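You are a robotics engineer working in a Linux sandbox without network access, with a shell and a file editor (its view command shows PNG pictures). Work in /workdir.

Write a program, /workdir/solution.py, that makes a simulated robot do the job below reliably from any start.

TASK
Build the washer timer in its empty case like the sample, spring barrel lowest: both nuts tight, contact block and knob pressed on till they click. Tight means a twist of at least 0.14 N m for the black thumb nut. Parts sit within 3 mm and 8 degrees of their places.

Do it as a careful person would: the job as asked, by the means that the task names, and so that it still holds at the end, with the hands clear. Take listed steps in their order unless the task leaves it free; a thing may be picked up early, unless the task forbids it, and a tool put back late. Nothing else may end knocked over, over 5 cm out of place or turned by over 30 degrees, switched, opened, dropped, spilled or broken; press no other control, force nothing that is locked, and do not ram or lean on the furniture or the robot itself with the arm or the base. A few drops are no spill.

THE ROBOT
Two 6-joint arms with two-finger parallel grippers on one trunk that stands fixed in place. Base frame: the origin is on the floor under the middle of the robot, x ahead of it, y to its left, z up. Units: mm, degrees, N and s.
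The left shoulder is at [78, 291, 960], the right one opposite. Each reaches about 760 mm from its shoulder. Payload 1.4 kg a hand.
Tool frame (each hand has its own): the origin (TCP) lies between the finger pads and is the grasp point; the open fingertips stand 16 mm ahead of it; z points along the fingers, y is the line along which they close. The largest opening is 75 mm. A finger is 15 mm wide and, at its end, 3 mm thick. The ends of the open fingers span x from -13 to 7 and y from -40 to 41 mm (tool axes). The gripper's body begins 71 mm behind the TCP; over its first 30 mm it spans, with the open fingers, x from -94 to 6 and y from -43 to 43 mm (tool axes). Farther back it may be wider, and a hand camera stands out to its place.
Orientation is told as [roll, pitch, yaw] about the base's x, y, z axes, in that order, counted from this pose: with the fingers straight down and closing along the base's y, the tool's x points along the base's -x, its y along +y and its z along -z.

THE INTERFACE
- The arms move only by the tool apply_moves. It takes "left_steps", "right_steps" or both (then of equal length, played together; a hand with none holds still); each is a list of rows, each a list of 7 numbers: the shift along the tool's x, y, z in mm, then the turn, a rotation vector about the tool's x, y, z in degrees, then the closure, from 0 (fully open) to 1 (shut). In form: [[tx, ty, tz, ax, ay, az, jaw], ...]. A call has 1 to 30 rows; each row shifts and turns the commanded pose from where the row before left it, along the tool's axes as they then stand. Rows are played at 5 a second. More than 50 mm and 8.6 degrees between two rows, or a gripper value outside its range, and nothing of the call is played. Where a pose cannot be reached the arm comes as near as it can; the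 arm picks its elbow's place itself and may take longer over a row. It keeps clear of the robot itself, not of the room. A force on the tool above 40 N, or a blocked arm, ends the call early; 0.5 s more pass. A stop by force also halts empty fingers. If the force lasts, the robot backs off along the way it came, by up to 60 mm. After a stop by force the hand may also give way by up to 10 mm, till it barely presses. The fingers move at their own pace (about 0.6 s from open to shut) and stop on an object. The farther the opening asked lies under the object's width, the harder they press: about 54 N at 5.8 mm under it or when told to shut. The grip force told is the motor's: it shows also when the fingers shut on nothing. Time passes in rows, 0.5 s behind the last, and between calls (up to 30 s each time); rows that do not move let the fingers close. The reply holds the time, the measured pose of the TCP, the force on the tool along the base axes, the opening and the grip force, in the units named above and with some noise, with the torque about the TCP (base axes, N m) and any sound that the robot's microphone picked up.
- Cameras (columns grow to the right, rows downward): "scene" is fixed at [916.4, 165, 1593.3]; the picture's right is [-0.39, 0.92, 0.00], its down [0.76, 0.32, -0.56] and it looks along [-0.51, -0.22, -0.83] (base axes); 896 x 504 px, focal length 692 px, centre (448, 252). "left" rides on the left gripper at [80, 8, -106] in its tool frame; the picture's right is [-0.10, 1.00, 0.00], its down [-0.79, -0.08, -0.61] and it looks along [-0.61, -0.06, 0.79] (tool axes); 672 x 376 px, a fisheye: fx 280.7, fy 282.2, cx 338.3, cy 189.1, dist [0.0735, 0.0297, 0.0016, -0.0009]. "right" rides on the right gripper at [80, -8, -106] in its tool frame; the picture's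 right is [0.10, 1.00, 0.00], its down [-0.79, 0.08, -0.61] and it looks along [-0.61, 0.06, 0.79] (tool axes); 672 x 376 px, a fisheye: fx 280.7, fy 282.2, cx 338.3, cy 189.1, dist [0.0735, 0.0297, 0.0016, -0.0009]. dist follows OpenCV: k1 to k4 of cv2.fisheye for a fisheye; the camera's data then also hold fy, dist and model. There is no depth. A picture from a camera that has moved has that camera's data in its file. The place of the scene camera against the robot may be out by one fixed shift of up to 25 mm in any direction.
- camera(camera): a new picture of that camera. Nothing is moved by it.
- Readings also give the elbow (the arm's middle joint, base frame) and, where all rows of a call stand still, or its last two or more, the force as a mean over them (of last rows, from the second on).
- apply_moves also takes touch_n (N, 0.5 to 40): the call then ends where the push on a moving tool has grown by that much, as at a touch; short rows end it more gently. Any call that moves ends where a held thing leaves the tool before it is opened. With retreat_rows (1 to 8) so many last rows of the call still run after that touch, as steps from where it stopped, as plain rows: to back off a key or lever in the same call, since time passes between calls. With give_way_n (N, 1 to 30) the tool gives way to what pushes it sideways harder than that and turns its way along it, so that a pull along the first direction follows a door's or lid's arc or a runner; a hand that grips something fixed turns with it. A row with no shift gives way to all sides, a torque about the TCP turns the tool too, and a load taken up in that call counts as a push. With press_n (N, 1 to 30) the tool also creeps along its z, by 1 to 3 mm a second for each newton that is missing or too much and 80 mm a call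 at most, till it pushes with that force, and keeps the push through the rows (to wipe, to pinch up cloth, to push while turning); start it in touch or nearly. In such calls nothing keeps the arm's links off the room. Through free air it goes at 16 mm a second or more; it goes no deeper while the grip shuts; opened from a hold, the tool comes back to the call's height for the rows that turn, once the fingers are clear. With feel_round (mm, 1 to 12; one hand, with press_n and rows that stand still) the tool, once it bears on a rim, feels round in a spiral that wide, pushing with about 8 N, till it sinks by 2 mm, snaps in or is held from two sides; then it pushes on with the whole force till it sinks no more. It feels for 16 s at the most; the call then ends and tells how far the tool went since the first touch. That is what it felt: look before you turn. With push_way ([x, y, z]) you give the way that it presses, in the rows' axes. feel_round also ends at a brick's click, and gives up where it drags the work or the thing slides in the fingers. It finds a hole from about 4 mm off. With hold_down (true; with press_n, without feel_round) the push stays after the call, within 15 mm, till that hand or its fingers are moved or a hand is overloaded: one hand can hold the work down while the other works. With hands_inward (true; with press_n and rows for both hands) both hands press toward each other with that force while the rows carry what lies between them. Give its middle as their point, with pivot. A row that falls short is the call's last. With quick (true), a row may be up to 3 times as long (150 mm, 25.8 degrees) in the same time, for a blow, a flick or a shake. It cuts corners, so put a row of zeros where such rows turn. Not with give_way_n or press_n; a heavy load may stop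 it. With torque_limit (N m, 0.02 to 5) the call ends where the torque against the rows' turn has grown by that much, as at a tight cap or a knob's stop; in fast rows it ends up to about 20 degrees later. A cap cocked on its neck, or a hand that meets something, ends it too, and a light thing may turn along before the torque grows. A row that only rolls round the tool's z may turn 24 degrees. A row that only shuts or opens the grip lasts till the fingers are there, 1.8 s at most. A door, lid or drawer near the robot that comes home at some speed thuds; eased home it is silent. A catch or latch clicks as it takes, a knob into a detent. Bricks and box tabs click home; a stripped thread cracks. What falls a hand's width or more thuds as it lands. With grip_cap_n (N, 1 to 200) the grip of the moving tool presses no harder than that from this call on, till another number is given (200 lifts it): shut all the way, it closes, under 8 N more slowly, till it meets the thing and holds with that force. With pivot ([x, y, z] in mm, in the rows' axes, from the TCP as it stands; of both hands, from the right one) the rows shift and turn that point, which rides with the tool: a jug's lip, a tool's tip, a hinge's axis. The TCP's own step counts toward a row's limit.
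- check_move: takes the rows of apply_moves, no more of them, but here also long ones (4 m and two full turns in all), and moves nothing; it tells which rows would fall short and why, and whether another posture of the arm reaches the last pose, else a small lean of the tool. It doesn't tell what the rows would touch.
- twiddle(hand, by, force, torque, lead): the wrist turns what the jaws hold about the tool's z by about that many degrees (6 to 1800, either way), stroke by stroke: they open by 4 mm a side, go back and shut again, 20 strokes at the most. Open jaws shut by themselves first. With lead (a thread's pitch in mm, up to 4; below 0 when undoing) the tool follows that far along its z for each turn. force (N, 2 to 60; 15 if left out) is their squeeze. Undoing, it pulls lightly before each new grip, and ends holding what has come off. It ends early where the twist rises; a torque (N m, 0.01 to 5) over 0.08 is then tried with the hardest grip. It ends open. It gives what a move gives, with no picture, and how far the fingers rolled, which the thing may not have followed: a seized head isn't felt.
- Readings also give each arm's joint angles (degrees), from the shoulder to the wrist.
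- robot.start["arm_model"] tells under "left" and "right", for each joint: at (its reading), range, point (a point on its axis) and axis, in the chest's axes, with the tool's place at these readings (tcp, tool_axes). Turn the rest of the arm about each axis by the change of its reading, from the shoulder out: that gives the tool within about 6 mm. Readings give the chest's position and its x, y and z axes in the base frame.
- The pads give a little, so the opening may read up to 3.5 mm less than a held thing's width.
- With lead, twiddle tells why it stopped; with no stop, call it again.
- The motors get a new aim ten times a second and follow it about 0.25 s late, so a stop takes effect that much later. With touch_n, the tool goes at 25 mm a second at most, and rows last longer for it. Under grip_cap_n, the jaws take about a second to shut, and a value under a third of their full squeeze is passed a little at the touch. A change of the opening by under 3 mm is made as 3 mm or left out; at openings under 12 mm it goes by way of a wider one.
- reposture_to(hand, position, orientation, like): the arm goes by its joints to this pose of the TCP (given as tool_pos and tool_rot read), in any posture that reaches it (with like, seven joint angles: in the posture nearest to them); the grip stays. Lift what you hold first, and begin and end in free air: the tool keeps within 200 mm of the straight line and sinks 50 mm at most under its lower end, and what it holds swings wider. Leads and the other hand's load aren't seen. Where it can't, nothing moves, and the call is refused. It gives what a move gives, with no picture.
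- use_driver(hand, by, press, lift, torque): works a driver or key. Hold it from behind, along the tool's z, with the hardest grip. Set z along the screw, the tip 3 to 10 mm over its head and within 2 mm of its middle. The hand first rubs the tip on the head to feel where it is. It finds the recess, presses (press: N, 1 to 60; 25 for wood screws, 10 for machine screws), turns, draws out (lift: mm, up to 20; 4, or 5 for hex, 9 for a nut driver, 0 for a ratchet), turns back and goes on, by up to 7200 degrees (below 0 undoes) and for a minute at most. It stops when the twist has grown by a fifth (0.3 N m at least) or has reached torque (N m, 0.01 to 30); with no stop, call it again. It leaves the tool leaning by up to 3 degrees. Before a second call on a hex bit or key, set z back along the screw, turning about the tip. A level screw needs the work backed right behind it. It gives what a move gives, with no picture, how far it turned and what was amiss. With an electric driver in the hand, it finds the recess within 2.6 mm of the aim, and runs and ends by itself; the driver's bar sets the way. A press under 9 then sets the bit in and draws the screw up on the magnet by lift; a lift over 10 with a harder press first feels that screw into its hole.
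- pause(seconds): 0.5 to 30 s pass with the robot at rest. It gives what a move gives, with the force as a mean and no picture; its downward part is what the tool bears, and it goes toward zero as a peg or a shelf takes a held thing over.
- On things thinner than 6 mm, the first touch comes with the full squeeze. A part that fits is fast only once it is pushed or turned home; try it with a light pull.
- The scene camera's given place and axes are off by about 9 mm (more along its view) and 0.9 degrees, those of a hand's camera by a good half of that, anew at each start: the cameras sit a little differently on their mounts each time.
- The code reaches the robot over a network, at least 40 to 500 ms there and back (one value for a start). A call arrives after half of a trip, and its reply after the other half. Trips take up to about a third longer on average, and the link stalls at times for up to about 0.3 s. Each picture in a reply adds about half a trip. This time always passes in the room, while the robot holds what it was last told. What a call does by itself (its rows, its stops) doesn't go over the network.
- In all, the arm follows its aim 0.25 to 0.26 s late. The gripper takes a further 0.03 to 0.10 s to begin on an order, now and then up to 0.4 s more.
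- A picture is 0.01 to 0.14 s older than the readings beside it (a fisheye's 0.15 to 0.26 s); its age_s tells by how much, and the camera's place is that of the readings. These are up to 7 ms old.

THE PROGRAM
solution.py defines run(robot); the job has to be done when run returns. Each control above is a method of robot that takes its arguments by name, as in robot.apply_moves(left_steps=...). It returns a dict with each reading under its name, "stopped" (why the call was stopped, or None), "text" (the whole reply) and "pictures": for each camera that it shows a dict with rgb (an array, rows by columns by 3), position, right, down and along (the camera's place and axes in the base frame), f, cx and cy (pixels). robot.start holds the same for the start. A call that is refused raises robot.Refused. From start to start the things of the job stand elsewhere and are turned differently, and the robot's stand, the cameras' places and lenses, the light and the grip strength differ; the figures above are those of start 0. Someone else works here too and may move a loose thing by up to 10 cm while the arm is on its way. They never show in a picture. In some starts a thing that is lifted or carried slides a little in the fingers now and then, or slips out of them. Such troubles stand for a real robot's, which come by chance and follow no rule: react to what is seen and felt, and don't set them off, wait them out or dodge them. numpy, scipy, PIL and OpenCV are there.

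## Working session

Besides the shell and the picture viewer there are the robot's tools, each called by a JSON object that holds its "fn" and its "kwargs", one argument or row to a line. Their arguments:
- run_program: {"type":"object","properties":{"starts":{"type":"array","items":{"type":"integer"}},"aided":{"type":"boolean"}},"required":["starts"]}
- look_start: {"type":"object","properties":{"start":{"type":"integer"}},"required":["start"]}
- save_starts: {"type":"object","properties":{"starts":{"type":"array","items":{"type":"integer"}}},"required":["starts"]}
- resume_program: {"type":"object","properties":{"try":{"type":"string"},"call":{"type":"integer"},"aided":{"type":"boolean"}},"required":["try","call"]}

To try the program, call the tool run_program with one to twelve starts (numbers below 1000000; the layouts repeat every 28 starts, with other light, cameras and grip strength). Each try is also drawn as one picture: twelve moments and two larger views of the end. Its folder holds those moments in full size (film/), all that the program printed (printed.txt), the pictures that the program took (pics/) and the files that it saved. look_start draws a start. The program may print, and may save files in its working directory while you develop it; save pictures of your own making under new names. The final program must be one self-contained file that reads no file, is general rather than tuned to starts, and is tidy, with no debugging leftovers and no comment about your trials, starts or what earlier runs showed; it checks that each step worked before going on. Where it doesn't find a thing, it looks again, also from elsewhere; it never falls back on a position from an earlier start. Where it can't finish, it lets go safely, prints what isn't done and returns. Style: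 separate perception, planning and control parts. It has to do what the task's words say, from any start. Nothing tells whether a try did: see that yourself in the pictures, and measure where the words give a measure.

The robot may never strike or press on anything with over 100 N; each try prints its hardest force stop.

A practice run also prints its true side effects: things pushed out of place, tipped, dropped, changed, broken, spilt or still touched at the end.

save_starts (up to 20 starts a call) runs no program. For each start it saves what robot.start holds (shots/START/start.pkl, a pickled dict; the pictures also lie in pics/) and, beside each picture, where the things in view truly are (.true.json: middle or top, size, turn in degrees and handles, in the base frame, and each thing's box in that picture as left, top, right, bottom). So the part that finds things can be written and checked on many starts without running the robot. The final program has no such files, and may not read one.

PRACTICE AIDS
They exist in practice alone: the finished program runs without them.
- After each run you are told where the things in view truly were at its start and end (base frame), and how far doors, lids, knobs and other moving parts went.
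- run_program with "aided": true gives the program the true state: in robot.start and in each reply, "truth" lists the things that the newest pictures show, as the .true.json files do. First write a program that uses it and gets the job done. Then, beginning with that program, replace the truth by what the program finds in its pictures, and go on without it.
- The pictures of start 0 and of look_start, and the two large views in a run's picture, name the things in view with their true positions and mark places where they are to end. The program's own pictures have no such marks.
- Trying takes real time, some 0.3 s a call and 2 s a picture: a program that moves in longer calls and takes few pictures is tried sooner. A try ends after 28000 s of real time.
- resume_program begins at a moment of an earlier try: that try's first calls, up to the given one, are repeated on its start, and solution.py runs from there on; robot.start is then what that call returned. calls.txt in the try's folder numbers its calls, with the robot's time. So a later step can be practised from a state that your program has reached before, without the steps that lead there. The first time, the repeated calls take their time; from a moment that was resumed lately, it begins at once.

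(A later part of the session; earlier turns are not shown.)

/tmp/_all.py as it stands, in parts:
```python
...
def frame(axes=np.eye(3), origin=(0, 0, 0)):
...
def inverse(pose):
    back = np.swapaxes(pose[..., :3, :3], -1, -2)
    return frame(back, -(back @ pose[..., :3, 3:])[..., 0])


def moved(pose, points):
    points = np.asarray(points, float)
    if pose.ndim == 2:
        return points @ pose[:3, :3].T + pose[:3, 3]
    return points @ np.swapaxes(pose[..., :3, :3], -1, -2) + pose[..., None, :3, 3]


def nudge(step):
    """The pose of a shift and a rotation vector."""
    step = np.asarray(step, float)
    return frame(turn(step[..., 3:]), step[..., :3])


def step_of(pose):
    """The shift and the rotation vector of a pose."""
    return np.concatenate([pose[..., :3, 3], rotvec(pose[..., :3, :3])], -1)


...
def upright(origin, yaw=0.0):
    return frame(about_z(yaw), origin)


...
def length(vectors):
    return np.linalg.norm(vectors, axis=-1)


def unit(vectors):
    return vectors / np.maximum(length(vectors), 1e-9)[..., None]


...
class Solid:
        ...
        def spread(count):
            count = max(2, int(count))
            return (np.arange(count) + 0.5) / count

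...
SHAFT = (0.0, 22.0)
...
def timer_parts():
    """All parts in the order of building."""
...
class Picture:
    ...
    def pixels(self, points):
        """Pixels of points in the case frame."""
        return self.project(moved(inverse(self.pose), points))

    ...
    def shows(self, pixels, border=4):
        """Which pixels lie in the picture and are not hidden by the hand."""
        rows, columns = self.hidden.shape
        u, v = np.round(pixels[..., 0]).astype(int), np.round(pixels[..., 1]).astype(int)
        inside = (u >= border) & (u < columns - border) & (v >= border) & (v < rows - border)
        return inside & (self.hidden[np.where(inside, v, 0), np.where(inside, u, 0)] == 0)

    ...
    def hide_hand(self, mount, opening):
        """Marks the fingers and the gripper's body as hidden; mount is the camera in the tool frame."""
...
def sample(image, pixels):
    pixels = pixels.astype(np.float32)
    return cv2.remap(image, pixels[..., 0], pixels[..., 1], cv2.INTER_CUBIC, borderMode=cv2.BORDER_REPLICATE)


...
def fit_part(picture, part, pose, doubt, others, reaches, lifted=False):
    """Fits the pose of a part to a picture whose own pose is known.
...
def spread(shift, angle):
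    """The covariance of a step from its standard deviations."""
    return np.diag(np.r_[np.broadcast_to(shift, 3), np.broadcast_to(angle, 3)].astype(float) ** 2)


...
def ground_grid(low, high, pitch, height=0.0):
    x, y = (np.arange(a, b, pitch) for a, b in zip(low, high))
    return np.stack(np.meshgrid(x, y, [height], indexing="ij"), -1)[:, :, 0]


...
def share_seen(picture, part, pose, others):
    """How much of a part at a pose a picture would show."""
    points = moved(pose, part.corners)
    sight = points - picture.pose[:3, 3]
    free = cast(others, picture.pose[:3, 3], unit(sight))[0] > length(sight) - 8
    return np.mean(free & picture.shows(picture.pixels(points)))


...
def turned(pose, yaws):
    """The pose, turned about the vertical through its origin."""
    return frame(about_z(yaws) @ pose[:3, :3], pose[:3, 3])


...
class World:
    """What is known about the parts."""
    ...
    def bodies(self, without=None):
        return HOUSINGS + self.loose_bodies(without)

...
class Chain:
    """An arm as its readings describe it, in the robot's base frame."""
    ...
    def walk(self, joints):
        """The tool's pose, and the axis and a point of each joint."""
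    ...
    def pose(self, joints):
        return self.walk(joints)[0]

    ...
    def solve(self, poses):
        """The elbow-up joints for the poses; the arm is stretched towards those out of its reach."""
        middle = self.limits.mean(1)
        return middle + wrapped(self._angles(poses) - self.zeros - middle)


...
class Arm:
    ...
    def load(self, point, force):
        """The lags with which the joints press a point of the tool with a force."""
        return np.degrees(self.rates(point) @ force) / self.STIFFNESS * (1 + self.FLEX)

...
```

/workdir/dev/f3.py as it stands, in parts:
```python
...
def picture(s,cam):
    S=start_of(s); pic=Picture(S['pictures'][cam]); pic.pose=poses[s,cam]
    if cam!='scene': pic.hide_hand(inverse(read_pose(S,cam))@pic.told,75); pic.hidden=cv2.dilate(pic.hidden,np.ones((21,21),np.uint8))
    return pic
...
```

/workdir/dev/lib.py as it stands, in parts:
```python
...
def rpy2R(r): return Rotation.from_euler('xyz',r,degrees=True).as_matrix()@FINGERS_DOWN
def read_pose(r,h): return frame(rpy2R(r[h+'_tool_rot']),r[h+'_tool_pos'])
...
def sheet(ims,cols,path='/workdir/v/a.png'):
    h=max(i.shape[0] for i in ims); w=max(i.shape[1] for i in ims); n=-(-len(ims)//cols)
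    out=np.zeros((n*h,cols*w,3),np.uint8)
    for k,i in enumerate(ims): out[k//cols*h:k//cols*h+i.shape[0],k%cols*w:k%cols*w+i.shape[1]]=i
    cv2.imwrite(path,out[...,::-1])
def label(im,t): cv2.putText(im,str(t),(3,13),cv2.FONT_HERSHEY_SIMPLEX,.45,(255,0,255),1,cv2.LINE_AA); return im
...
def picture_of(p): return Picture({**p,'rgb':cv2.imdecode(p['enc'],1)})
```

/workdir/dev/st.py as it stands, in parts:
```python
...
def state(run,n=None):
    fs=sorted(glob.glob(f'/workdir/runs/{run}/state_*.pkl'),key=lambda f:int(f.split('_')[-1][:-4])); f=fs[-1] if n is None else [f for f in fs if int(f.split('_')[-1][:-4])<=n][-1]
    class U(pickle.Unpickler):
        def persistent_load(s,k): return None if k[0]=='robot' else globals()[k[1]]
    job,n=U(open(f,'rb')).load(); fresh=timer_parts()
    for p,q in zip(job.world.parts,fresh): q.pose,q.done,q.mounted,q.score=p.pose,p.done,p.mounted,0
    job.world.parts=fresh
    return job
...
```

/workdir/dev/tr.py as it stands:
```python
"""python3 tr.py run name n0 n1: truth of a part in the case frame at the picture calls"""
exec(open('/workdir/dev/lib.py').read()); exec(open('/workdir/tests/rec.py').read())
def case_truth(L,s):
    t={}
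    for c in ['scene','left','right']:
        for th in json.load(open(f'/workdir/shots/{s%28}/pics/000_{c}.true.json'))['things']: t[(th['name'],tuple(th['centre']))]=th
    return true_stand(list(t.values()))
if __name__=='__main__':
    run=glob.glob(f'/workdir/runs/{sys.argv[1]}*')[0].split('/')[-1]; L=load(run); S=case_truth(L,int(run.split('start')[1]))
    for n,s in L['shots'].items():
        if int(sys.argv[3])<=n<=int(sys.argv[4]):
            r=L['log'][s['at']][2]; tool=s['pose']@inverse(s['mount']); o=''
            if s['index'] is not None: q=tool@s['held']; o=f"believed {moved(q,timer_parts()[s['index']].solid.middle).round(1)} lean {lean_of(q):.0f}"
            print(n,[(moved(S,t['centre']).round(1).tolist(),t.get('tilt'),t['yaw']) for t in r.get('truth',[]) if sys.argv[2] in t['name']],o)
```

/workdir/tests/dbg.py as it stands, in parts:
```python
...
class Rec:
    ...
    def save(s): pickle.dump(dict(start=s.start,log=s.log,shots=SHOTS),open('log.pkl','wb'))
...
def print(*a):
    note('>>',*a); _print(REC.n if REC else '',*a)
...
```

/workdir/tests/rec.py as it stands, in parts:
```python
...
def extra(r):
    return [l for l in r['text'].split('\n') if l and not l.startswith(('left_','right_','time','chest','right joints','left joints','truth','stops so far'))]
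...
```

```bash
cd /workdir/dev; cat cs.py; cat cs4.py | head -30; cat ../tests/rec.py | head -30
```

```text
"""collect approach pictures with truth -> /tmp/sight.pkl"""
exec(open('/workdir/dev/tr.py').read().split("if __name__")[0])
import re
P=timer_parts(); out=[]
for d in sorted(glob.glob('/workdir/runs/025*')+glob.glob('/workdir/runs/026*')):
    run=d.split('/')[-1]; L=load(run); S=case_truth(L,int(run.split('start')[1])); cur=None; seen=set()
    for l in open(d+'/notes.txt'):
        m=re.match(r'(\d+)\|\d+ == (.*?) (left|right|PULL)',l)
        if m: cur=m[2]
        m=re.match(r'(\d+)\|\d+ +sight',l)
        if m and int(m[1]) not in seen and int(m[1]) in L['shots']:
            n=int(m[1]); seen.add(n); s=L['shots'][n]; name,kw,r,ps=L['log'][s['at']]
            ts=[t for t in r.get('truth',[]) if cur in t['name']]
            ks=[k for k,p in enumerate(P) if p.name==cur and s['parts'][k] is not None]
            if not ts or not ks: continue
            k,t=min(((k,t) for k in ks for t in ts),key=lambda kt:length(moved(S,kt[1]['centre'])-s['parts'][kt[0]][:3,3])+length(s['pose'][:3,3]-s['parts'][kt[0]][:3,3]))
            p=dict(ps[kw['camera']]); p.pop('rgb')
            out.append(dict(run=run,n=n,k=k,pic=p,shot=s,true=moved(S,t['centre']),tilt=t.get('tilt')))
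pickle.dump(out,open('/tmp/sight.pkl','wb')); print(len(out))
exec(open('/workdir/dev/cs2.py').read().split("if __name__")[0])
ims=[]
for a in sys.argv[1:]:
    r,n=a.split(':'); o=[o for o in D if o['run'].endswith(r) and o['n']==int(n)][0]
    pic,part,true,others=setup(o); m=moved(true,part.solid.middle)
    sc,q=sight_part(pic,part,turned(true,[0] if part.round else np.r_[-12:13:3]),around(m,20),others)[0]
    ol=outline_of(pic,[part.solid],q,others); u=pic.pixels(m); h=150 if part.kind=='plate' else 60
    im=draw(pic,pic.pixels(moved(q,ol.points))[::3],195/h,(*(u-h),*(u+h)),r=12); draw(pic,[u],195/h,(*(u-h),*(u+h)),im=im,col=(0,0,255),r=40)
    ims.append(label(im,f'{a} s{sc:.2f} o{outline_match(pic,part,q,others):.2f} b{bore_match(pic,part.solid,q):.2f} z{true[2,3]:.0f} t{o["tilt"]}'))
sheet(ims,4)
import pickle, time
np.set_printoptions(suppress=True,precision=2,linewidth=200)
class Rec:
    def __init__(s,robot,start=None):
        s.robot=robot; s.start=start or robot.start; s.Refused=robot.Refused; s.log=[]; s.truth=robot.start.get('truth'); s.t=0
    def __getattr__(s,name):
        f=getattr(s.robot,name)
        def call(**kw):
            r=f(**kw); s.log.append((name,kw,{k:v for k,v in r.items() if k!='pictures'},{c:{k:(v if k!='rgb' else cv2.imencode('.png',v)[1]) for k,v in p.items()} for c,p in (r.get('pictures') or {}).items()}))
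            s.truth=r.get('truth') or s.truth; s.t=r.get('time_s',s.t)
            return r
        return call
    def save(s): pickle.dump(dict(start=s.start,log=s.log),open('log.pkl','wb'))
def extra(r):
    return [l for l in r['text'].split('\n') if l and not l.startswith(('left_','right_','time','chest','right joints','left joints','truth','stops so far'))]
def true_stand(truth):
    pl=[t for t in truth if 'plate' in t['name']][0]; d=0 if pl['yaw']<-70 else 45
    return inverse(upright(np.array(pl['centre'])+about_z(d)@[106.1,194.7,-12],d))
def true_pose(truth,name,stand,k=0):
    t=[t for t in truth if name in t['name']][k]
    return stand@upright([*t['centre'][:2],t['foot_top_z'][0]],t['yaw'])
def dump_state(obj,path,robot):
    class P(pickle.Pickler):
        def persistent_id(s,o):
            if o is robot: return ('robot',)
            if isinstance(o,type) and globals().get(o.__name__) is o: return ('cls',o.__name__)
    with open(path,'wb') as f: P(f).dump(obj)
def load_state(path,robot):
    class U(pickle.Unpickler):
        def persistent_load(s,k): return robot if k[0]=='robot' else globals()[k[1]]
```

```bash
cd /workdir/dev; cat > pl.py <<'EOF'
"""collect pictures of the loose plate -> /tmp/plate.pkl"""
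exec(open('/workdir/dev/tr.py').read().split("if __name__")[0])
P=timer_parts(); out=[]
for d in sorted(glob.glob('/workdir/runs/025*')+glob.glob('/workdir/runs/026*')):
    run=d.split('/')[-1]; L=load(run); S=case_truth(L,int(run.split('start')[1]))
    for n,s in L['shots'].items():
        if s['parts'][7] is None or s['index'] is not None: continue
        name,kw,r,ps=L['log'][s['at']]
        ts=[t for t in r.get('truth',[]) if 'plate' in t['name'] and 'sample' not in t['name']]
        if not ts: continue
        t=ts[0]; true=S@upright([*t['centre'][:2],t['centre'][2]-2],t['yaw']+90)
        if true[2,3]>20 or length(s['pose'][:3,3]-true[:3,3])>330: continue
        p=dict(ps[kw['camera']]); p.pop('rgb')
        out.append(dict(run=run,n=n,pic=p,shot=s,true=true))
pickle.dump(out,open('/tmp/plate.pkl','wb')); print(len(out))
EOF
python3 pl.py; cat cs2.py | head -16
```

```text
618
exec(open('/workdir/dev/lib.py').read())
import multiprocessing as mp
D=pickle.load(open('/tmp/sight.pkl','rb'))
def setup(o):
    s=o['shot']; pic=picture_of(o['pic']); pic.pose=s['pose']; pic.hide_hand(s['mount'],s['opening'])
    W=World(); W.base=s['base']
    for p,q in zip(W.parts,s['parts']): p.pose=q
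    part=W.parts[o['k']]; pose=part.pose
    true=shifted(pose,(o['true']-moved(pose,part.solid.middle))*(1,1,0))
    return pic,part,true,W.bodies(part)
if __name__=='__main__':
  R={}
  for o in D:
    pic,part,true,others=setup(o)
    if not part.round or share_seen(pic,part,true,others)<0.9 or o['tilt']>20: continue
    c=part.solid.cylinders[1 if part.name=='thumb nut' else 0]; r=c[2]*(0.7)
```

```bash
cd /workdir/dev; cat > pl2.py <<'EOF'
exec(open('/workdir/dev/lib.py').read())
D=pickle.load(open('/tmp/plate.pkl','rb'))
def setup(o):
    s=o['shot']; pic=picture_of(o['pic']); pic.pose=s['pose']; pic.hide_hand(s['mount'],s['opening'])
    W=World(); W.base=s['base']
    for p,q in zip(W.parts,s['parts']): p.pose=q
    part=W.parts[7]
    return pic,part,o['true'],W.bodies(part)
if __name__=='__main__':
    ims=[]; good=[]
    for o in D:
        pic,part,true,others=setup(o)
        if share_seen(pic,part,true,others)>0.8: good.append(o)
    print(len(good)); pickle.dump(good,open('/tmp/plate.pkl','wb'))
    good.sort(key=lambda o:length(o['shot']['pose'][:3,3]-o['true'][:3,3]))
    seen=set()
    for o in good:
        if (o['run'],o['true'][2,3]>5) in seen: continue
        seen.add((o['run'],o['true'][2,3]>5))
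        pic,part,true,others=setup(o)
        g=ground_grid((-26,-80),(26,80),0.6,4.0); im=np.clip(sample(pic.image,pic.pixels(moved(true,g.reshape(-1,3)).reshape(g.shape))),0,1)
        ims.append(label(np.ascontiguousarray((255*im).astype(np.uint8)),f"{o['run'][-2:]}:{o['n']} {length(pic.pose[:3,3]-true[:3,3]):.0f}"))
    sheet(ims[:32],4)
EOF
python3 pl2.py
```

```text
342
```

View /workdir/v/a.png

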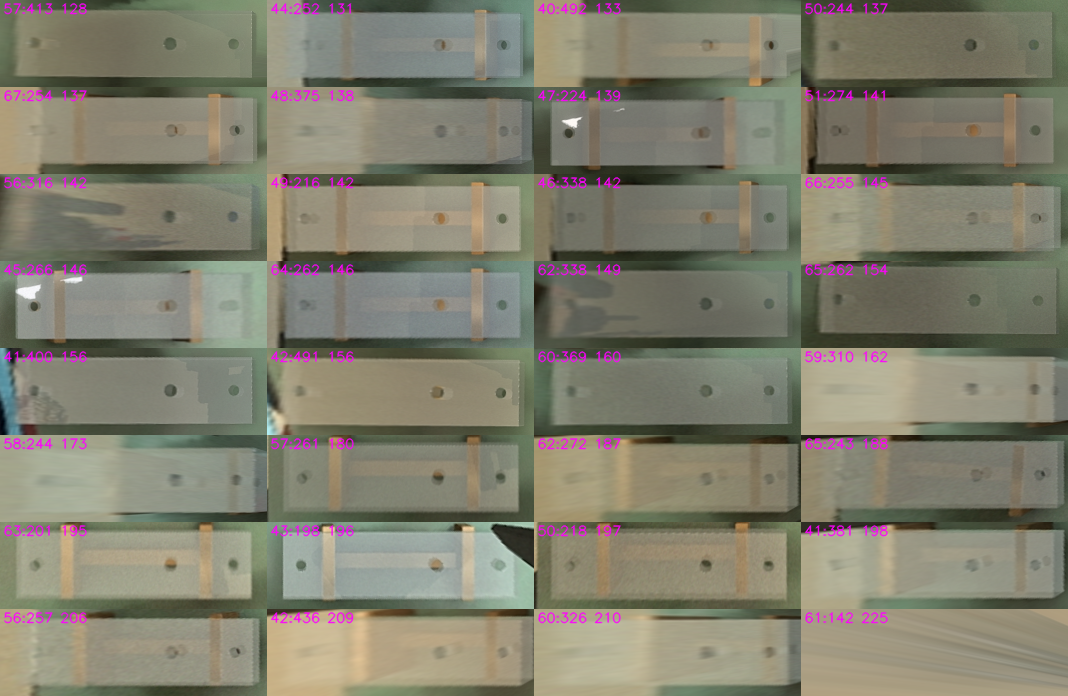

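```bash
cd /workdir/dev; cat > pl3.py <<'EOF'
exec(open('/workdir/dev/pl2.py').read().split("if __name__")[0])
def spot(picture,pose):
    grid=ground_grid((-3.5,SHAFT[1]-14),(3.6,SHAFT[1]+14.1),0.5,4.0)
    px=picture.pixels(moved(pose,grid.reshape(-1,3))).reshape(*grid.shape[:2],2)
    if not picture.shows(px).all(): return np.nan
    strip=cv2.GaussianBlur(np.log(np.clip(sample(picture.image,px),0,1)+0.05),(0,0),2.5)[3:-3]
    c,a,b=strip[:,14:-14],strip[:,:-28],strip[:,28:]
    return np.sqrt(np.maximum(np.sum((c-a)*(c-b),-1),0).max())
R=[]
for o in D:
    pic,part,true,others=setup(o)
    e=np.random.default_rng(o['n']).normal(size=2)*(0.5,2)
    true=true@frame(origin=(*e,0))
    R.append((spot(pic,true),spot(pic,turned(true,180)),length(pic.pose[:3,3]-true[:3,3]),int(o['run'][-2:]),o['n'],true[2,3],unit(pic.pose[:3,3]-true[:3,3])[2]))
R=np.array(R); print(np.isnan(R[:,:2]).sum(0))
for lo,hi in((0,180),(180,230),(230,330)):
    r=R[(R[:,2]>lo)&(R[:,2]<=hi)&np.isfinite(R[:,:2]).all(1)]
    print(lo,len(r),'true',np.percentile(r[:,0],[0,5,25,50,90]),'false',np.percentile(r[:,1],[50,90,95,100]),'ratio',np.percentile(r[:,0]/(r[:,1]+0.01),[0,2,5,25,50]))
print(R[R[:,0]<R[:,1]+0.02])
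EOF
python3 pl3.py
```

```text
[0 0]
0 63 true [0.17 0.24 0.37 0.49 0.72] false [0.03 0.07 0.12 0.16] ratio [ 0.98  1.91  2.29  8.16 12.55]
180 120 true [0.03 0.19 0.3  0.5  0.8 ] false [0.04 0.12 0.15 0.22] ratio [ 1.27  1.32  1.53  4.34 11.91]
230 159 true [0.09 0.15 0.22 0.42 0.63] false [0.07 0.18 0.2  0.29] ratio [0.37 0.82 0.91 1.72 4.85]
[[  0.15   0.15 302.37  40.    38.    10.     0.33]
 [  0.16   0.15 299.49  40.    40.    10.     0.3 ]
 [  0.15   0.14 308.44  40.   317.    10.     0.36]
 [  0.17   0.23 279.67  47.    92.    10.     0.44]
 [  0.17   0.16 163.93  48.   277.    10.     0.39]
 [  0.12   0.14 263.1   50.    36.    10.     0.44]
 [  0.19   0.17 248.11  50.    38.    10.     0.31]
 [  0.18   0.19 328.59  57.    77.    10.     0.39]
 [  0.18   0.18 237.17  58.   167.    10.     0.44]
 [  0.17   0.18 319.21  61.    89.    10.     0.33]
 [  0.17   0.19 273.29  62.   207.    10.     0.44]
 [  0.17   0.17 260.72  62.   209.    10.     0.36]
 [  0.17   0.29 318.89  63.   101.    10.     0.39]
 [  0.09   0.22 277.45  65.   128.    10.     0.38]
 [  0.19   0.22 311.39  66.    77.    10.     0.37]]
```

```bash
cd /workdir/dev; cat > pl4.py <<'EOF'
exec(open('/workdir/dev/pl2.py').read().split("if __name__")[0])
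def spots(picture,pose,y):
    grid=ground_grid((-3.5,y-14),(3.6,y+14.1),0.5,4.0)
    px=picture.pixels(moved(pose,grid.reshape(-1,3))).reshape(*grid.shape[:2],2)
    strip=cv2.GaussianBlur(np.log(np.clip(sample(picture.image,px),0,1)+0.05),(0,0),2.5)[3:-3]
    c,a,b=strip[:,14:-14],strip[:,:-28],strip[:,28:]
    return np.sqrt(np.maximum(np.sum((c-a)*(c-b),-1),0).max(0))*picture.shows(px).all()
def one(o):
    pic,part,true,others=setup(o)
    e=np.random.default_rng(o['n']).normal(size=2)*(0.7,2)
    start=true@frame(origin=(*e,0))
    sp=sum(spots(pic,start,y) for y in (-60,22,60)); dy=(sp.argmax()-14)/2
    def fit(s,sd): return fit_part(pic,part,s,spread((4,sd,0.2),(0.5,0.5,3)),others,(6,4,3,2,1.5))
    old=max((fit(start@frame(origin=(0,a,0)),4) for a in (0,-4,4)),key=lambda f:f.support)
    new=fit(start@frame(origin=(0,dy,0)),0.3)
    eye=moved(inverse(true),pic.pose[:3,3]); sg=np.sign(eye[1])
    return (length(eye),unit(eye)[2],abs(unit(eye)[1]),true[2,3],sg*(e[1]+dy),sg*(inverse(true)@old.pose)[1,3],sg*(inverse(true)@new.pose)[1,3],old.support,new.support,sp.max(),int(o['run'][-2:]),o['n'])
import multiprocessing as mp
D=[o for o in D if length(o['shot']['pose'][:3,3]-o['true'][:3,3])<265]
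R=np.array(mp.Pool(2).map(one,D)); np.save('/tmp/pl4.npy',R)
for lo,hi in((0,180),(180,230),(230,330)):
    r=R[(R[:,0]>lo)&(R[:,0]<=hi)]
    print(lo,len(r)); 
    for k,n in((4,'spot'),(5,'old'),(6,'new')): print('  ',n,np.percentile(r[:,k],[0,5,25,50,75,95,100]))
print(R[(np.abs(R[:,5])>2.5)|(np.abs(R[:,6])>2.5)][:40])
EOF
python3 pl4.py
```

```text
0 61
   spot [-0.89 -0.28  0.37  1.26  2.05  2.5   3.72]
   old [-1.68 -1.47 -0.71 -0.3   0.32  0.68  1.96]
   new [-1.12 -0.73 -0.14  0.64  1.88  2.43  3.8 ]
180 121
   spot [-1.09 -0.23  0.26  0.73  1.51  2.82  4.72]
   old [-5.43 -0.89 -0.3   0.07  0.72  1.91  2.7 ]
   new [-0.78 -0.38 -0.13  0.31  1.4   3.12  4.92]
230 61
   spot [-0.77 -0.21  0.26  0.85  1.81  2.88  4.03]
   old [-0.79 -0.66 -0.34  0.4   0.86  2.06  2.66]
   new [-0.76 -0.46  0.02  0.65  1.34  2.76  3.91]
[[234.11   0.32   0.78  10.     2.88   2.36   2.76   0.65   0.66   0.53  40.   112.  ]
 [230.39   0.28   0.78  10.     3.93   2.43   3.67   0.65   0.64   0.32  40.   114.  ]
 [153.55   0.51   0.86  10.     2.31  -0.71   2.51   0.38   0.33   0.96  40.   372.  ]
 [132.6    0.5    0.86  10.     3.72  -0.64   3.8    0.43   0.36   0.36  40.   492.  ]
 [208.57   0.29   0.93  10.     1.21   2.7    1.4    0.56   0.55   0.55  42.   436.  ]
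 [250.89   0.53   0.81  10.     2.28   1.03   2.71   0.73   0.5    1.1   44.    85.  ]
 [213.55   0.62   0.72  10.     2.39   1.29   2.71   0.57   0.53   1.32  44.   145.  ]
 [184.38   0.86   0.51  10.     2.94   1.58   3.28   0.64   0.48   0.5   47.   220.  ]
 [146.56   0.77   0.63  10.     2.15  -0.5    2.58   0.37   0.4    0.54  47.   222.  ]
 [248.24   0.31   0.93  10.     2.28   2.66   2.3    0.61   0.59   0.5   50.    38.  ]
 [245.43   0.26   0.95  10.     4.03   1.91   3.91   0.59   0.56   0.46  50.    41.  ]
 [223.72   0.59   0.79  10.     2.85   1.33   3.12   0.78   0.63   1.35  50.   222.  ]
 [204.03   0.45   0.87  10.     3.37   1.44   3.67   0.68   0.48   0.51  50.   224.  ]
 [205.59   0.49   0.86  10.     2.82   0.6    3.14   0.66   0.46   0.87  56.   257.  ]
 [245.67   0.52   0.78  10.     2.72   1.26   2.85   0.68   0.54   1.01  58.   138.  ]
 [225.29   0.3    0.86  10.     2.81   1.69   2.6    0.75   0.75   0.61  58.   143.  ]
 [242.57   0.49   0.81  10.     3.21   1.18   2.61   0.61   0.56   0.67  58.   165.  ]
 [192.48   0.47   0.88  10.     2.39   0.09   2.7    0.5    0.44   0.87  58.   239.  ]
 [228.16   0.09   0.98  10.     4.72  -1.     4.72   0.29   0.28   0.09  61.   138.  ]
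 [225.41   0.03   0.98  10.     1.51  -5.43   1.5    0.42   0.39   0.09  61.   142.  ]
 [264.66   0.22   0.93  10.     2.85   1.51   2.75   0.7    0.7    0.47  62.   176.  ]
 [219.71   0.53   0.83  10.     2.46   1.01   2.68   0.69   0.52   1.22  62.   263.  ]
 [193.57   0.51   0.84  10.     4.4    2.7    4.64   0.75   0.57   1.39  65.   241.  ]
 [187.84   0.45   0.87  10.     4.56   2.55   4.92   0.76   0.52   0.72  65.   243.  ]]
```

```bash
cd /workdir/dev; cat st.py; cat > lg4.py <<'EOF'
exec(open('/workdir/dev/st.py').read().split("if __name__")[0])
for d in sorted(glob.glob('/workdir/runs/026*')):
    ns=sorted(int(f.split('_')[-1][:-4]) for f in glob.glob(d+'/state_*.pkl'))
    job=state(d.split('/')[-1],ns[-1]); job=job[0] if isinstance(job,tuple) else job
    for h in job.hands.values():
        print(d[-2:],h.arm.side[0],'mid',h.arm.lag.mean(0),'half',(h.arm.lag[1]-h.arm.lag[0])/2)
ch=h.arm.chain
for J in ([0,45,100,0,90,0],[0,75,42,18,90,0],[0,10,130,20,90,0],[0,-5,95,70,90,0],[0,45,100,0,70,0]):
    T,A,P=ch.walk(np.array(J,float)); c=moved(T,[(-44,0,-120)])
    print(J,-np.cross(A,c-P)[:,2]/300)
EOF
python3 lg4.py
```

```text
"""load a saved job state"""
exec(open('/workdir/dev/plans.py').read().split("if __name__")[0])
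def state(run,n=None):
    fs=sorted(glob.glob(f'/workdir/runs/{run}/state_*.pkl'),key=lambda f:int(f.split('_')[-1][:-4])); f=fs[-1] if n is None else [f for f in fs if int(f.split('_')[-1][:-4])<=n][-1]
    class U(pickle.Unpickler):
        def persistent_load(s,k): return None if k[0]=='robot' else globals()[k[1]]
    job,n=U(open(f,'rb')).load(); fresh=timer_parts()
    for p,q in zip(job.world.parts,fresh): q.pose,q.done,q.mounted,q.score=p.pose,p.done,p.mounted,0
    job.world.parts=fresh
    return job
def show(u): return None if u is None else ('PULL',u.side,desc(u.hook),round(float(np.degrees(np.arcsin(u.hook[2,1])))),u.way.round(),round(u.cost,1)) if isinstance(u,Pull) else (u.side,u.room,desc(u.start@u.grip),desc(u.end@u.grip),u.grip[:2,3].round(),'seat' if u.final else u.end[:2,3],round(u.cost,1))Traceback (most recent call last):
  File "/workdir/dev/lg4.py", line 1, in <module>
    exec(open('/workdir/dev/st.py').read().split("if __name__")[0])
    ~~~~^^^^^^^^^^^^^^^^^^^^^^^^^^^^^^^^^^^^^^^^^^^^^^^^^^^^^^^^^^^
  File "<string>", line 2
    exec(open('/workdir/dev/plans.py').read().split("
                                                    ^
SyntaxError: unterminated string literal (detected at line 2)
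```

```bash
cd /workdir/dev; sed -i '1s/.*/exec(open("\/workdir\/dev\/st.py").read())/' lg4.py; python3 lg4.py
```

```text
56 l mid [-0.19 -0.22 -0.03 -0.31  0.11 -0.09] half [0.48 1.41 1.15 1.02 0.89 0.8 ]
56 r mid [-0.09 -0.1  -0.65  0.46 -0.43 -0.71] half [0.43 2.09 0.92 1.25 1.26 1.45]
57 l mid [ 0.41 -0.71 -2.22  1.72  0.6   0.63] half [0.63 1.76 1.8  1.52 1.   1.1 ]
57 r mid [-0.18 -0.63  0.69 -0.48 -0.65 -0.91] half [0.55 1.9  0.77 1.25 1.23 1.31]
58 l mid [-0.11 -0.39  0.43 -0.36  0.03  0.31] half [0.42 1.7  0.92 0.8  1.29 1.54]
58 r mid [ 0.06  0.36 -0.48  0.22  0.07 -0.  ] half [0.57 1.41 0.97 0.88 1.02 0.99]
59 l mid [-0.13  0.14 -1.21  0.97 -0.09  0.29] half [0.55 1.76 1.29 1.17 1.03 1.35]
59 r mid [ 0.09 -0.03 -0.19  0.05 -0.12  0.07] half [0.47 1.41 0.82 1.03 0.8  0.7 ]
60 l mid [-0.19 -0.26 -0.94  0.48  0.15  0.33] half [0.43 1.65 1.45 1.31 1.31 1.47]
60 r mid [-0.02 -0.07  0.13 -0.15  0.11 -0.14] half [0.55 1.36 0.63 0.95 0.48 0.79]
61 l mid [ 0.3  -0.66  0.27  0.05  0.17  0.04] half [0.78 1.64 0.88 0.92 1.09 0.6 ]
61 r mid [-0.04 -0.17 -0.43  0.16 -0.01  0.03] half [0.64 1.88 1.06 1.03 0.98 0.86]
62 l mid [-0.15 -0.62 -0.34  0.28  0.17  0.78] half [0.46 1.86 1.4  1.55 0.97 1.17]
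62 r mid [ 0.38 -0.05  0.08 -0.27 -0.47 -0.43] half [0.41 1.87 1.09 0.82 1.36 1.31]
63 l mid [ 0.31 -0.13 -0.54  0.39 -0.12  0.36] half [0.74 1.66 0.95 0.86 1.09 0.58]
63 r mid [ 0.03  0.14 -0.19 -0.   -0.18  0.02] half [0.63 1.65 1.1  0.58 1.01 1.03]
64 l mid [ 0.02  0.11 -0.05 -0.16  0.04 -0.06] half [0.64 1.16 0.7  1.09 0.77 0.95]
64 r mid [ 0.4   0.84  0.21 -1.72 -0.01  0.05] half [0.68 1.23 0.99 0.74 0.99 1.06]
65 l mid [ 0.04 -0.39 -0.17  0.05 -0.11  0.71] half [0.52 1.72 1.03 1.36 0.89 1.44]
65 r mid [ 0.18 -0.37  0.32 -0.41  0.17  0.07] half [0.48 1.59 0.88 0.78 1.07 1.02]
66 l mid [-0.11  0.09 -0.49  0.49 -0.13  0.38] half [0.61 1.39 0.82 0.84 0.74 0.84]
66 r mid [ 0.26 -0.33  1.05 -1.09  0.27 -0.49] half [0.59 1.83 0.76 1.21 0.99 1.13]
67 l mid [-0.   -1.22  1.11 -0.63 -0.11  0.46] half [0.63 1.96 1.01 0.9  1.05 1.42]
67 r mid [-0.17  0.25 -1.11  0.86 -0.25 -0.66] half [0.71 1.86 1.24 1.19 1.26 1.13]
[0, 45, 100, 0, 90, 0] [-0.    1.48  0.86  0.23  0.   -0.  ]
[0, 75, 42, 18, 90, 0] [-0.    1.95  1.1   0.28  0.   -0.  ]
[0, 10, 130, 20, 90, 0] [-0.    0.97  0.82  0.14  0.   -0.  ]
[0, -5, 95, 70, 90, 0] [-0.    0.88  0.95  0.14  0.   -0.  ]
[0, 45, 100, 0, 70, 0] [-0.    1.48  0.86  0.22  0.04 -0.  ]
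```

```bash
cd /workdir/dev; cat > lg5.py <<'EOF'
exec(open('/workdir/dev/lib.py').read())
run=glob.glob(f'/workdir/runs/{sys.argv[1]}*')[0].split('/')[-1]; L=load(run); h=sys.argv[2]
ch=Chain(L['start']['arm_model'][h],np.array([0,0,960.])); T=None; prev=None; np.set_printoptions(precision=1)
k=0
for n,(name,kw,r,ps) in enumerate(L['log'],1):
    if name=='reposture_to' and kw['hand']==h: T=frame(rpy2R(kw['orientation']),kw['position']); prev=ch.solve(read_pose(r,h)); print(n,'REPOSTURE')
    if name!='apply_moves' or h+'_steps' not in kw or T is None: continue
    Ts=[T]
    for row in kw[h+'_steps']: Ts.append(Ts[-1]@nudge(row[:6]))
    T=Ts[-1]; R=read_pose(r,h); read=ch.solve(R)
    if r['stopped'] or 'out of reach' in r['text']: T=None; print(n,'STOP',r['stopped']); continue
    A=ch.solve(np.array(Ts)); dA=np.diff(A,axis=0); way=np.zeros(6)
    for x in dA: way=np.where(np.abs(x)>0.02,np.sign(x),way)
    _,ax,P=ch.walk(read); tq=-np.cross(ax,moved(R,[(-44,0,-120)])-P)[:,2]/300
    pred=way*(np.array([.45,.5,.5,.72,.6,.8])+np.array([0,.8,.5,1.35,7,0])*np.abs(tq))
    if len(dA)>=10 and (np.abs(read-prev)[1:4]>1.5).all():
        res=A[-1]-read-pred; Q=ch.pose(read+pred); k+=1
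        if int(sys.argv[3])<=n<=int(sys.argv[4]): print(n,len(dA),'J',read.round(),'res',res,'d',(T[:3,3]-Q[:3,3]),step_of(inverse(Q)@T)[3:])
    prev=read
EOF
python3 lg5.py 026_start57 left 0 900 | cut -c1-170 | head -70
```

```text
1 REPOSTURE
2 21 J [-55.  -5.  95.  70.  90.  -0.] res [-0.   0.2 -0.3 -0.  -0.   0.4] d [0.8 0.8 0.6] [ 0.  -0.1 -0.5]
6 27 J [31. 51. 45. 72. 88. -1.] res [ 0.  -0.2 -0.4 -0.2  0.6  0.9] d [ 2.4 -0.5  3.1] [-0.6 -0.7 -0.9]
12 10 J [28. 59. 42. 64. 92.  2.] res [ 0.1 -0.4  0.  -0.  -0.1  0.1] d [ 0.3 -1.2  3.7] [ 0.1 -0.4 -0.1]
16 14 J [ 31.  28. 103.  50.  92.   2.] res [ 0.1 -0.3  0.2 -0.3 -0.  -0.2] d [ 0.4 -0.6  1.1] [ 0.1 -0.4  0.3]
18 10 J [ 25.  15. 127.  43.  93.  -6.] res [ 0.1 -0.1 -0.1  0.1  0.   0.1] d [ 0.2 -0.7  0.7] [-0.  -0.1  0. ]
20 20 J [-55.  -6.  95.  70.  90.   0.] res [-0.   0.2 -0.2 -0.  -0.  -0.2] d [ 0.6  0.9 -0.1] [0.  0.  0.2]
34 24 J [ 24.  29. 108.  18.  91.   1.] res [ 0.1 -0.5 -0.3 -0.2 -0.  -0.4] d [ 3.8 -2.   4.9] [ 0.1 -1.   0.4]
43 16 J [31. 56. 50. 48. 90. -3.] res [ 0.1 -0.4 -0.7  0.2 -0.1  0.2] d [ 1.8 -2.4  6.8] [ 0.1 -0.8 -0.1]
54 19 J [ 31.  20. 128.  -2.  89.  -1.] res [-0.1 -0.1 -0.  -0.2 -0.1 -0.4] d [ 1.4 -0.1  1.1] [ 0.  -0.3  0.4]
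63 21 J [32. 65. 41. 39. 89. -1.] res [ 0.  -0.3 -0.6  0.3  0.2 -0.3] d [ 2.  -0.7  6.2] [-0.2 -0.6  0.3]
74 30 J [-55.  -6.  95.  70.  91.   1.] res [-0.1  0.3 -0.4  0.2 -1.2 -0.6] d [ 2.9 -0.7  0.3] [1.2 0.1 0.5]
115 27 J [  3.   4. 145.  25.  68. -70.] res [ 0.1 -0.6 -0.1  0.3  0.1  0.2] d [ 1.4 -0.2  2.6] [-0.4 -0.   0.1]
124 23 J [31. 56. 52. 47. 90. -3.] res [ 0.  -0.8 -0.1 -0.3  0.1  0. ] d [ 2.6 -1.5  7.7] [-0.1 -1.1 -0. ]
134 18 J [ 44.  21. 122.  11.  91.   0.] res [-0.1 -0.2 -0.2  0.2 -0.1 -0.3] d [ 1.3 -0.7  2.3] [ 0.  -0.3  0.2]
143 19 J [31. 56. 52. 47. 89. -3.] res [ 0.1 -0.4 -0.2  0.   0.1  0.4] d [ 1.3 -1.3  4.6] [-0.1 -0.6 -0.3]
154 29 J [-55.  -6.  95.  70.  91.   0.] res [-0.1  0.2 -0.3  0.1 -0.8 -0.4] d [ 1.9 -0.3  0.5] [0.8 0.  0.3]
172 24 J [19. 50. 87. 67. 72. 40.] res [-0.  -0.4 -0.2  0.3 -0.2 -0.2] d [ 1.1 -0.5  3.4] [ 0.3 -0.1  0.2]
181 23 J [ 33.  15. 148. -31.  90.   0.] res [ 0.1 -0.3 -0.1  0.1  0.2  0.2] d [ 0.6 -0.7  1.6] [-0.1 -0.2 -0.2]
187 24 J [-55.  -6.  95.  70.  91.  -0.] res [ 0.   0.1 -0.3  0.2 -1.2  0.3] d [ 3.2 -2.   0.8] [ 1.2 -0.  -0.3]
249 29 J [30. 59. 41. 65. 96. 18.] res [ 0.5 -0.7 -0.9  1.   0.3 -0.2] d [-1.5 -3.7 10.1] [ 0.1 -0.7  0.6]
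253 14 J [ 27.  34. 102.  46.  92.  34.] res [ 0.7 -1.2  0.1  0.5  0.3  1.4] d [-1.1 -4.6  6.8] [ 0.2 -0.7 -0.7]
257 18 J [-54.  -5.  95.  70.  91.   1.] res [-0.3 -0.5 -0.9  0.8 -0.8 -0.2] d [-0.4 -1.6  6. ] [ 0.6 -0.5 -0.1]
286 28 J [ 37.  24. 121.   7.  87.  -5.] res [ 0.8 -1.2 -0.5  0.9  0.6  0.4] d [ 0.3 -4.8  9. ] [-0.4 -0.7  0.3]
291 13 J [39. 42. 88. 48. 92.  2.] res [ 0.6 -1.  -0.2  0.4  0.4  0.1] d [-0.2 -4.1  7.5] [-0.3 -0.9  0.5]
294 25 J [-55.  -6.  96.  70.  90.   0.] res [-0.2 -0.3 -1.   1.1 -0.4  0. ] d [-0.8 -1.8  5.7] [ 0.3 -0.3 -0.2]
303 28 J [ 38.  23. 121.   6.  87.  -5.] res [ 0.7 -1.2 -0.3  0.8  0.8  0.5] d [ 0.2 -3.8  8.4] [-0.5 -0.7  0.2]
312 19 J [ 30.  57.  52.  41.  84. -11.] res [ 0.6 -0.7 -1.4  0.9  0.5  0.4] d [ 1.4 -5.8 13.3] [-0.5 -1.1  0.3]
392 16 J [ 37.  22. 128.  -5.  86.  -6.] res [ 0.7 -1.1 -0.4  0.6  0.6 -0.1] d [ 0.5 -4.5  8.3] [-0.2 -0.9  0.7]
404 15 J [40. 46. 78. 54. 92.  2.] res [ 0.6 -0.8 -0.7  0.7  0.4 -0.1] d [ 0.5 -4.1  8.4] [-0.4 -0.8  0.6]
406 15 J [ 38.  29. 116.   1.  87.  -4.] res [ 0.7 -0.9 -0.5  0.9  0.5  0.2] d [-1.  -4.6  7.8] [-0.1 -0.5  0.4]
417 18 J [ 30.  56.  56.  33.  83. -10.] res [ 0.6 -0.4 -2.1  1.4  0.4 -0. ] d [ 1.4 -6.3 13.6] [-0.3 -0.9  0.6]
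432 29 J [-55.  -6.  95.  70.  91.   0.] res [ 0.1 -0.2 -1.3  1.1 -0.5 -0.4] d [ 0.6 -1.7  6.5] [ 0.5 -0.4  0.4]
613 30 J [ 27.  61.  46.  65.  67. -71.] res [ 0.3 -1.  -0.5  0.9  0.5  0.3] d [-0.5 -1.2 10.5] [-0.5  0.3  0.2]
617 19 J [30. 47. 72. 37. 91.  1.] res [ 0.6 -0.9 -0.8  0.9  0.7 -0.1] d [ 0.1 -4.1 11.1] [-0.4 -0.9  0.7]
619 15 J [ 34.  60.  46.  67. 115.  73.] res [ 0.5 -0.6 -1.1  1.1  0.2  0.1] d [-0.8 -4.5 10.2] [ 0.7 -0.3  0.1]
635 13 J [ 26.  61.  49.  63.  68. -70.] res [ 0.2 -0.9 -1.7  2.   0.3 -0.8] d [ 1.7 -1.7 14.6] [-0.5  0.1  1.2]
637 15 J [ 34.  59.  47.  66. 116.  73.] res [ 0.4 -0.5 -1.5  1.5  0.2  0.7] d [-0.4 -4.  10.8] [ 0.5 -0.3 -0.5]
653 13 J [ 27.  61.  49.  63.  68. -70.] res [ 0.1 -1.  -1.5  2.1  0.3 -1.1] d [ 1.9 -0.5 15. ] [-0.5  0.1  1.3]
659 13 J [ 26.  61.  49.  63.  68. -70.] res [ 0.2 -0.7 -2.1  2.2  0.5 -1. ] d [ 2.4 -1.6 14.9] [-0.6  0.3  1.5]
664 13 J [ 26.  61.  49.  63.  68. -70.] res [ 0.1 -1.3 -1.7  2.1  0.3 -1. ] d [ 2.8 -1.6 18.2] [-0.8 -0.   1.5]
666 14 J [ 34.  59.  47.  66. 116.  74.] res [ 0.4 -0.1 -2.   1.9  0.3  0.7] d [ 0.1 -3.5 10.5] [ 0.4 -0.4 -0.5]
670 13 J [ 27.  61.  49.  63.  68. -70.] res [ 0.1 -1.2 -1.4  1.6  0.1 -0.9] d [ 3.  -1.6 16.6] [-0.9 -0.2  1.4]
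675 13 J [ 26.  61.  49.  63.  68. -70.] res [ 0.1 -1.  -1.7  1.8  0.4 -0.8] d [ 3.1 -1.5 15.8] [-0.9  0.1  1.3]
677 14 J [ 34.  59.  47.  66. 116.  74.] res [ 0.4 -0.1 -1.9  1.8  0.3  0.8] d [ 0.  -3.8  9.8] [ 0.4 -0.3 -0.5]
682 13 J [ 26.  61.  50.  62.  68. -70.] res [ 0.2 -0.4 -3.1  3.   0.2 -1.1] d [ 3.1 -2.3 16.8] [-0.5  0.   1.4]
684 14 J [ 34.  58.  48.  66. 116.  74.] res [ 0.3  0.4 -2.7  2.3  0.4  0.8] d [ 1.  -3.2  9.3] [ 0.2 -0.4 -0.6]
687 13 J [ 26.  61.  49.  63.  68. -70.] res [ 0.2 -0.9 -2.5  2.4  0.2 -1. ] d [ 3.7 -2.4 18.4] [-0.9 -0.1  1.5]
693 13 J [ 27.  61.  49.  63.  68. -70.] res [ 0.1 -0.8 -2.7  2.5  0.1 -1.1] d [ 4.4 -2.5 18.9] [-0.9 -0.2  1.6]
695 14 J [ 34.  59.  48.  66. 116.  74.] res [ 0.4  0.2 -2.6  2.   0.5  0.7] d [ 1.2 -3.9  9.8] [ 0.4 -0.6 -0.5]
698 13 J [ 26.  61.  50.  63.  68. -70.] res [ 0.1 -0.8 -2.9  2.5  0.2 -0.7] d [ 4.8 -2.7 19.7] [-1.1 -0.1  1.3]
700 15 J [ 34.  59.  47.  67. 116.  75.] res [ 0.3 -0.2 -1.9  1.4  0.2  0.3] d [ 1.1 -3.6 10.1] [ 0.6 -0.4 -0.3]
704 13 J [ 26.  61.  50.  62.  68. -70.] res [ 0.1 -0.6 -3.   2.6  0.1 -1.2] d [ 4.6 -2.8 18. ] [-0.8 -0.2  1.7]
711 13 J [ 26.  61.  50.  63.  68. -68.] res [ 0.4 -0.4 -3.   2.5  0.2 -2.5] d [ 4.4 -4.8 16.8] [-0.7 -0.1  3.2]
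716 13 J [ 26.  61.  49.  63.  68. -68.] res [ 0.5 -0.8 -2.5  2.2  0.4 -2.9] d [ 4.6 -5.1 18. ] [-0.9  0.   3.8]
718 14 J [ 34.  58.  48.  66. 116.  74.] res [ 0.3  0.4 -2.8  2.1  0.3  0.7] d [ 1.6 -3.6  9.1] [ 0.4 -0.3 -0.6]
721 21 J [ 21.  18. 124.  12.  90.  -2.] res [ 0.4 -0.8 -0.7  1.   0.5 -0.1] d [ 2.2 -2.1  6.9] [-0.3 -0.5  0.5]
730 19 J [31. 56. 50. 50. 91. -3.] res [ 0.4  0.3 -2.7  1.4  0.3 -0.4] d [ 3.1 -5.  10.1] [-0.2 -1.   0.8]
743 29 J [-55.  -6.  95.  71.  90.   1.] res [ 0.7 -0.2 -0.9  0.5 -0.2 -0.4] d [ 2.9 -1.8  4.7] [ 0.4 -0.5  1. ]
```

```bash
cd /workdir/dev; cat > lg6.py <<'EOF'
exec(open('/workdir/dev/lib.py').read()); exec(open('/workdir/tests/rec.py').read())
run=glob.glob(f'/workdir/runs/{sys.argv[1]}*')[0].split('/')[-1]; L=load(run); h=sys.argv[2]
ch=Chain(L['start']['arm_model'][h],np.array([0,0,960.])); T=None; prev=None; np.set_printoptions(precision=1)
for n,(name,kw,r,ps) in enumerate(L['log'],1):
    if name=='reposture_to' and kw['hand']==h: T=frame(rpy2R(kw['orientation']),kw['position']); print(n,'REPOSTURE')
    if name!='apply_moves' or h+'_steps' not in kw or T is None: continue
    Ts=[T]
    for row in kw[h+'_steps']: Ts.append(Ts[-1]@nudge(row[:6]))
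    T=Ts[-1]; R=read_pose(r,h); read=ch.solve(R); A=ch.solve(np.array(Ts)); dA=np.diff(A,axis=0); way=np.zeros(6)
    for x in dA: way=np.where(np.abs(x)>0.02,np.sign(x),way)
    if int(sys.argv[3])<=n<=int(sys.argv[4]): print(n,len(dA),f'{kw[h+"_steps"][-1][6]:.2f}',{k:v for k,v in kw.items() if 'steps' not in k},'lag',A[-1]-read,''.join('-0+'[int(w)+1] for w in way),'F',np.round(r[h+'_force']),extra(r))
    if r['stopped'] or 'out of reach' in r['text']: T=None; print(n,'STOP',r['stopped']); continue
EOF
python3 lg6.py 026_start57 left 185 257 | cut -c1-200; grep -E "^(2[0-5][0-9])\|" ../runs/026_start57/notes.txt | grep -E "==|>>|!!"
```

```text
1 REPOSTURE
185 1 0.24 {} lag [-0.3  0.7 -0.9 -0.8  0.9 -0.6] 000000 F [-1.  0.  1.] []
186 7 0.24 {} lag [-0.2 -1.4 -1.4  1.9  0.4 -0.5] 0--+-+ F [-1.  1. -2.] []
187 24 0.24 {} lag [-0.4 -1.1 -1.2  1.1 -0.6 -0.5] ---++- F [ 0. -1. -1.] []
249 29 0.00 {} lag [ 1.   1.2 -1.9  0.1  1.   0.6] ++--++ F [-4.  3. -0.] []
251 8 0.00 {} lag [ 1.  -2.   0.8  1.1 -0.3  1.1] +-++-+ F [ 4. -1. -0.] []
253 14 0.00 {} lag [ 0.3 -2.7  0.9 -0.3  0.9  0.6] --+-+- F [ 3. -2. -1.] []
255 9 0.00 {} lag [ 0.2 -2.5  0.6  1.1 -0.7 -0.3] --++-- F [ 3. -2. -1.] []
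257 18 0.00 {} lag [-0.7 -1.7 -1.9  1.7 -0.1 -1. ] ---++- F [-0. -1. -2.] []
215|496   !! stopped in row 3 (right hand): the arm was blocked (hand on something outside); the commanded pose is now the measured one
215|496 >> the contact block does not click
224|515 == contact block right 7 [-60.4 202.9 0.0] 20/-80 [-35.0 22.0 15.0] 20/0 12.0
243|550   !! heard: snap
```

```bash
cd /workdir/dev; cat > lg7.py <<'EOF'
exec(open('/workdir/dev/lib.py').read())
X=[]
for d in sorted(glob.glob('/workdir/runs/025*')+glob.glob('/workdir/runs/026*')):
    run=d.split('/')[-1]; L=load(run)
    for h in ('left','right'):
        ch=Chain(L['start']['arm_model'][h],np.array([0,0,960.])); T=None; rec=[]; prev=None; other=0
        for n,(name,kw,r,ps) in enumerate(L['log'],1):
            if name=='reposture_to' and kw['hand']==h: T=frame(rpy2R(kw['orientation']),kw['position']); prev=ch.solve(read_pose(r,h)); other=0
            elif name=='reposture_to': other+=1
            if r.get('stopped'): T=None
            if name!='apply_moves' or h+'_steps' not in kw or T is None: continue
            Ts=[T]
            for row in kw[h+'_steps']: Ts.append(Ts[-1]@nudge(row[:6]))
            T=Ts[-1]; R=read_pose(r,h); read=ch.solve(R)
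            if 'out of reach' in r['text']: T=None; continue
            A=ch.solve(np.array(Ts)); dA=np.diff(A,axis=0); way=np.zeros(6)
            for x in dA: way=np.where(np.abs(x)>0.02,np.sign(x),way)
            mono=(dA[1:]*way>-0.02).all(0)
            _,ax,P=ch.walk(read); tq=-np.cross(ax,moved(R,[(-44,0,-120)])-P)[:,2]/300
            if len(dA)>=4 and np.abs(dA[-1]).max()<1e-3 and R[2,3]>790: X.append((int(run[-2:])*2+(h=='right'),n,other,*(A[-1]-read),*(way*(way*(read-prev)>1.0)*mono),*tq,*read,len(dA)))
            prev=read
np.save('/tmp/lg7.npy',np.array(X))
EOF
python3 lg7.py; cat > lg8.py <<'EOF'
import numpy as np
from scipy.optimize import least_squares
np.set_printoptions(suppress=True,precision=2,linewidth=200)
X=np.load('/tmp/lg7.npy'); G=X[:,0]; lag,way,tq,J=X[:,3:9],X[:,9:15],X[:,15:21],X[:,21:27]
for j in range(6):
    k=way[:,j]!=0; w,t,y,g=way[k,j],tq[k,j],lag[k,j],G[k]
    for name,F in (('const',np.c_[w,w*0+1]),('load',np.c_[w,w*0+1,w*np.abs(t),t]),('load0',np.c_[w,w*np.abs(t),t])):
        if j in(0,5) and name!='const': continue
        r=least_squares(lambda p:F@p-y,np.zeros(F.shape[1]),loss='cauchy',f_scale=.3); res=y-F@r.x
        rr=[];ms=[]
        for q in set(g):
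            m=g==q
            if m.sum()>12: s=least_squares(lambda p:p[0]*w[m]+p[1]-res[m],[0,0],loss='cauchy',f_scale=.3); rr+=list(s.fun); ms.append(s.x)
        print(j,name,k.sum(),r.x,'res',np.percentile(np.abs(res),[50,80,95]),'own',np.percentile(np.abs(rr),[50,80,95]),'sd',np.std(ms,0))
EOF
python3 lg8.py
```

```text
0 const 3271 [0.39 0.01] res [0.14 0.29 0.47] own [0.11 0.22 0.39] sd [0.06 0.11]
1 const 3415 [ 1.46 -0.06] res [0.35 0.67 1.03] own [0.28 0.59 1.01] sd [0.21 0.19]
1 load 3415 [ 0.18  0.21  0.97 -0.32] res [0.23 0.46 0.88] own [0.2  0.42 0.8 ] sd [0.07 0.13]
1 load0 3415 [ 0.08  1.03 -0.18] res [0.23 0.46 0.88] own [0.21 0.42 0.8 ] sd [0.08 0.14]
2 const 4171 [ 0.91 -0.14] res [0.37 0.82 1.51] own [0.32 0.74 1.39] sd [0.11 0.24]
2 load 4171 [ 0.59 -0.05  0.37 -0.09] res [0.36 0.82 1.52] own [0.32 0.74 1.38] sd [0.11 0.24]
2 load0 4171 [ 0.57  0.4  -0.15] res [0.36 0.82 1.52] own [0.32 0.74 1.38] sd [0.12 0.24]
3 const 4372 [ 0.81 -0.05] res [0.31 0.64 1.17] own [0.27 0.58 1.08] sd [0.14 0.17]
3 load 4372 [ 0.63 -0.05  1.68 -0.07] res [0.29 0.62 1.17] own [0.26 0.57 1.07] sd [0.12 0.17]
3 load0 4372 [ 0.64  1.57 -0.36] res [0.29 0.63 1.18] own [0.26 0.56 1.06] sd [0.12 0.17]
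4 const 2814 [0.79 0.01] res [0.23 0.56 1.  ] own [0.18 0.46 0.87] sd [0.23 0.11]
4 load 2814 [ 0.6   0.01  6.07 -3.54] res [0.16 0.34 0.67] own [0.13 0.29 0.57] sd [0.12 0.08]
4 load0 2814 [ 0.6   6.05 -3.55] res [0.16 0.34 0.67] own [0.13 0.29 0.57] sd [0.12 0.08]
5 const 3630 [0.78 0.01] res [0.24 0.93 1.52] own [0.22 0.85 1.41] sd [0.2  0.16]
```

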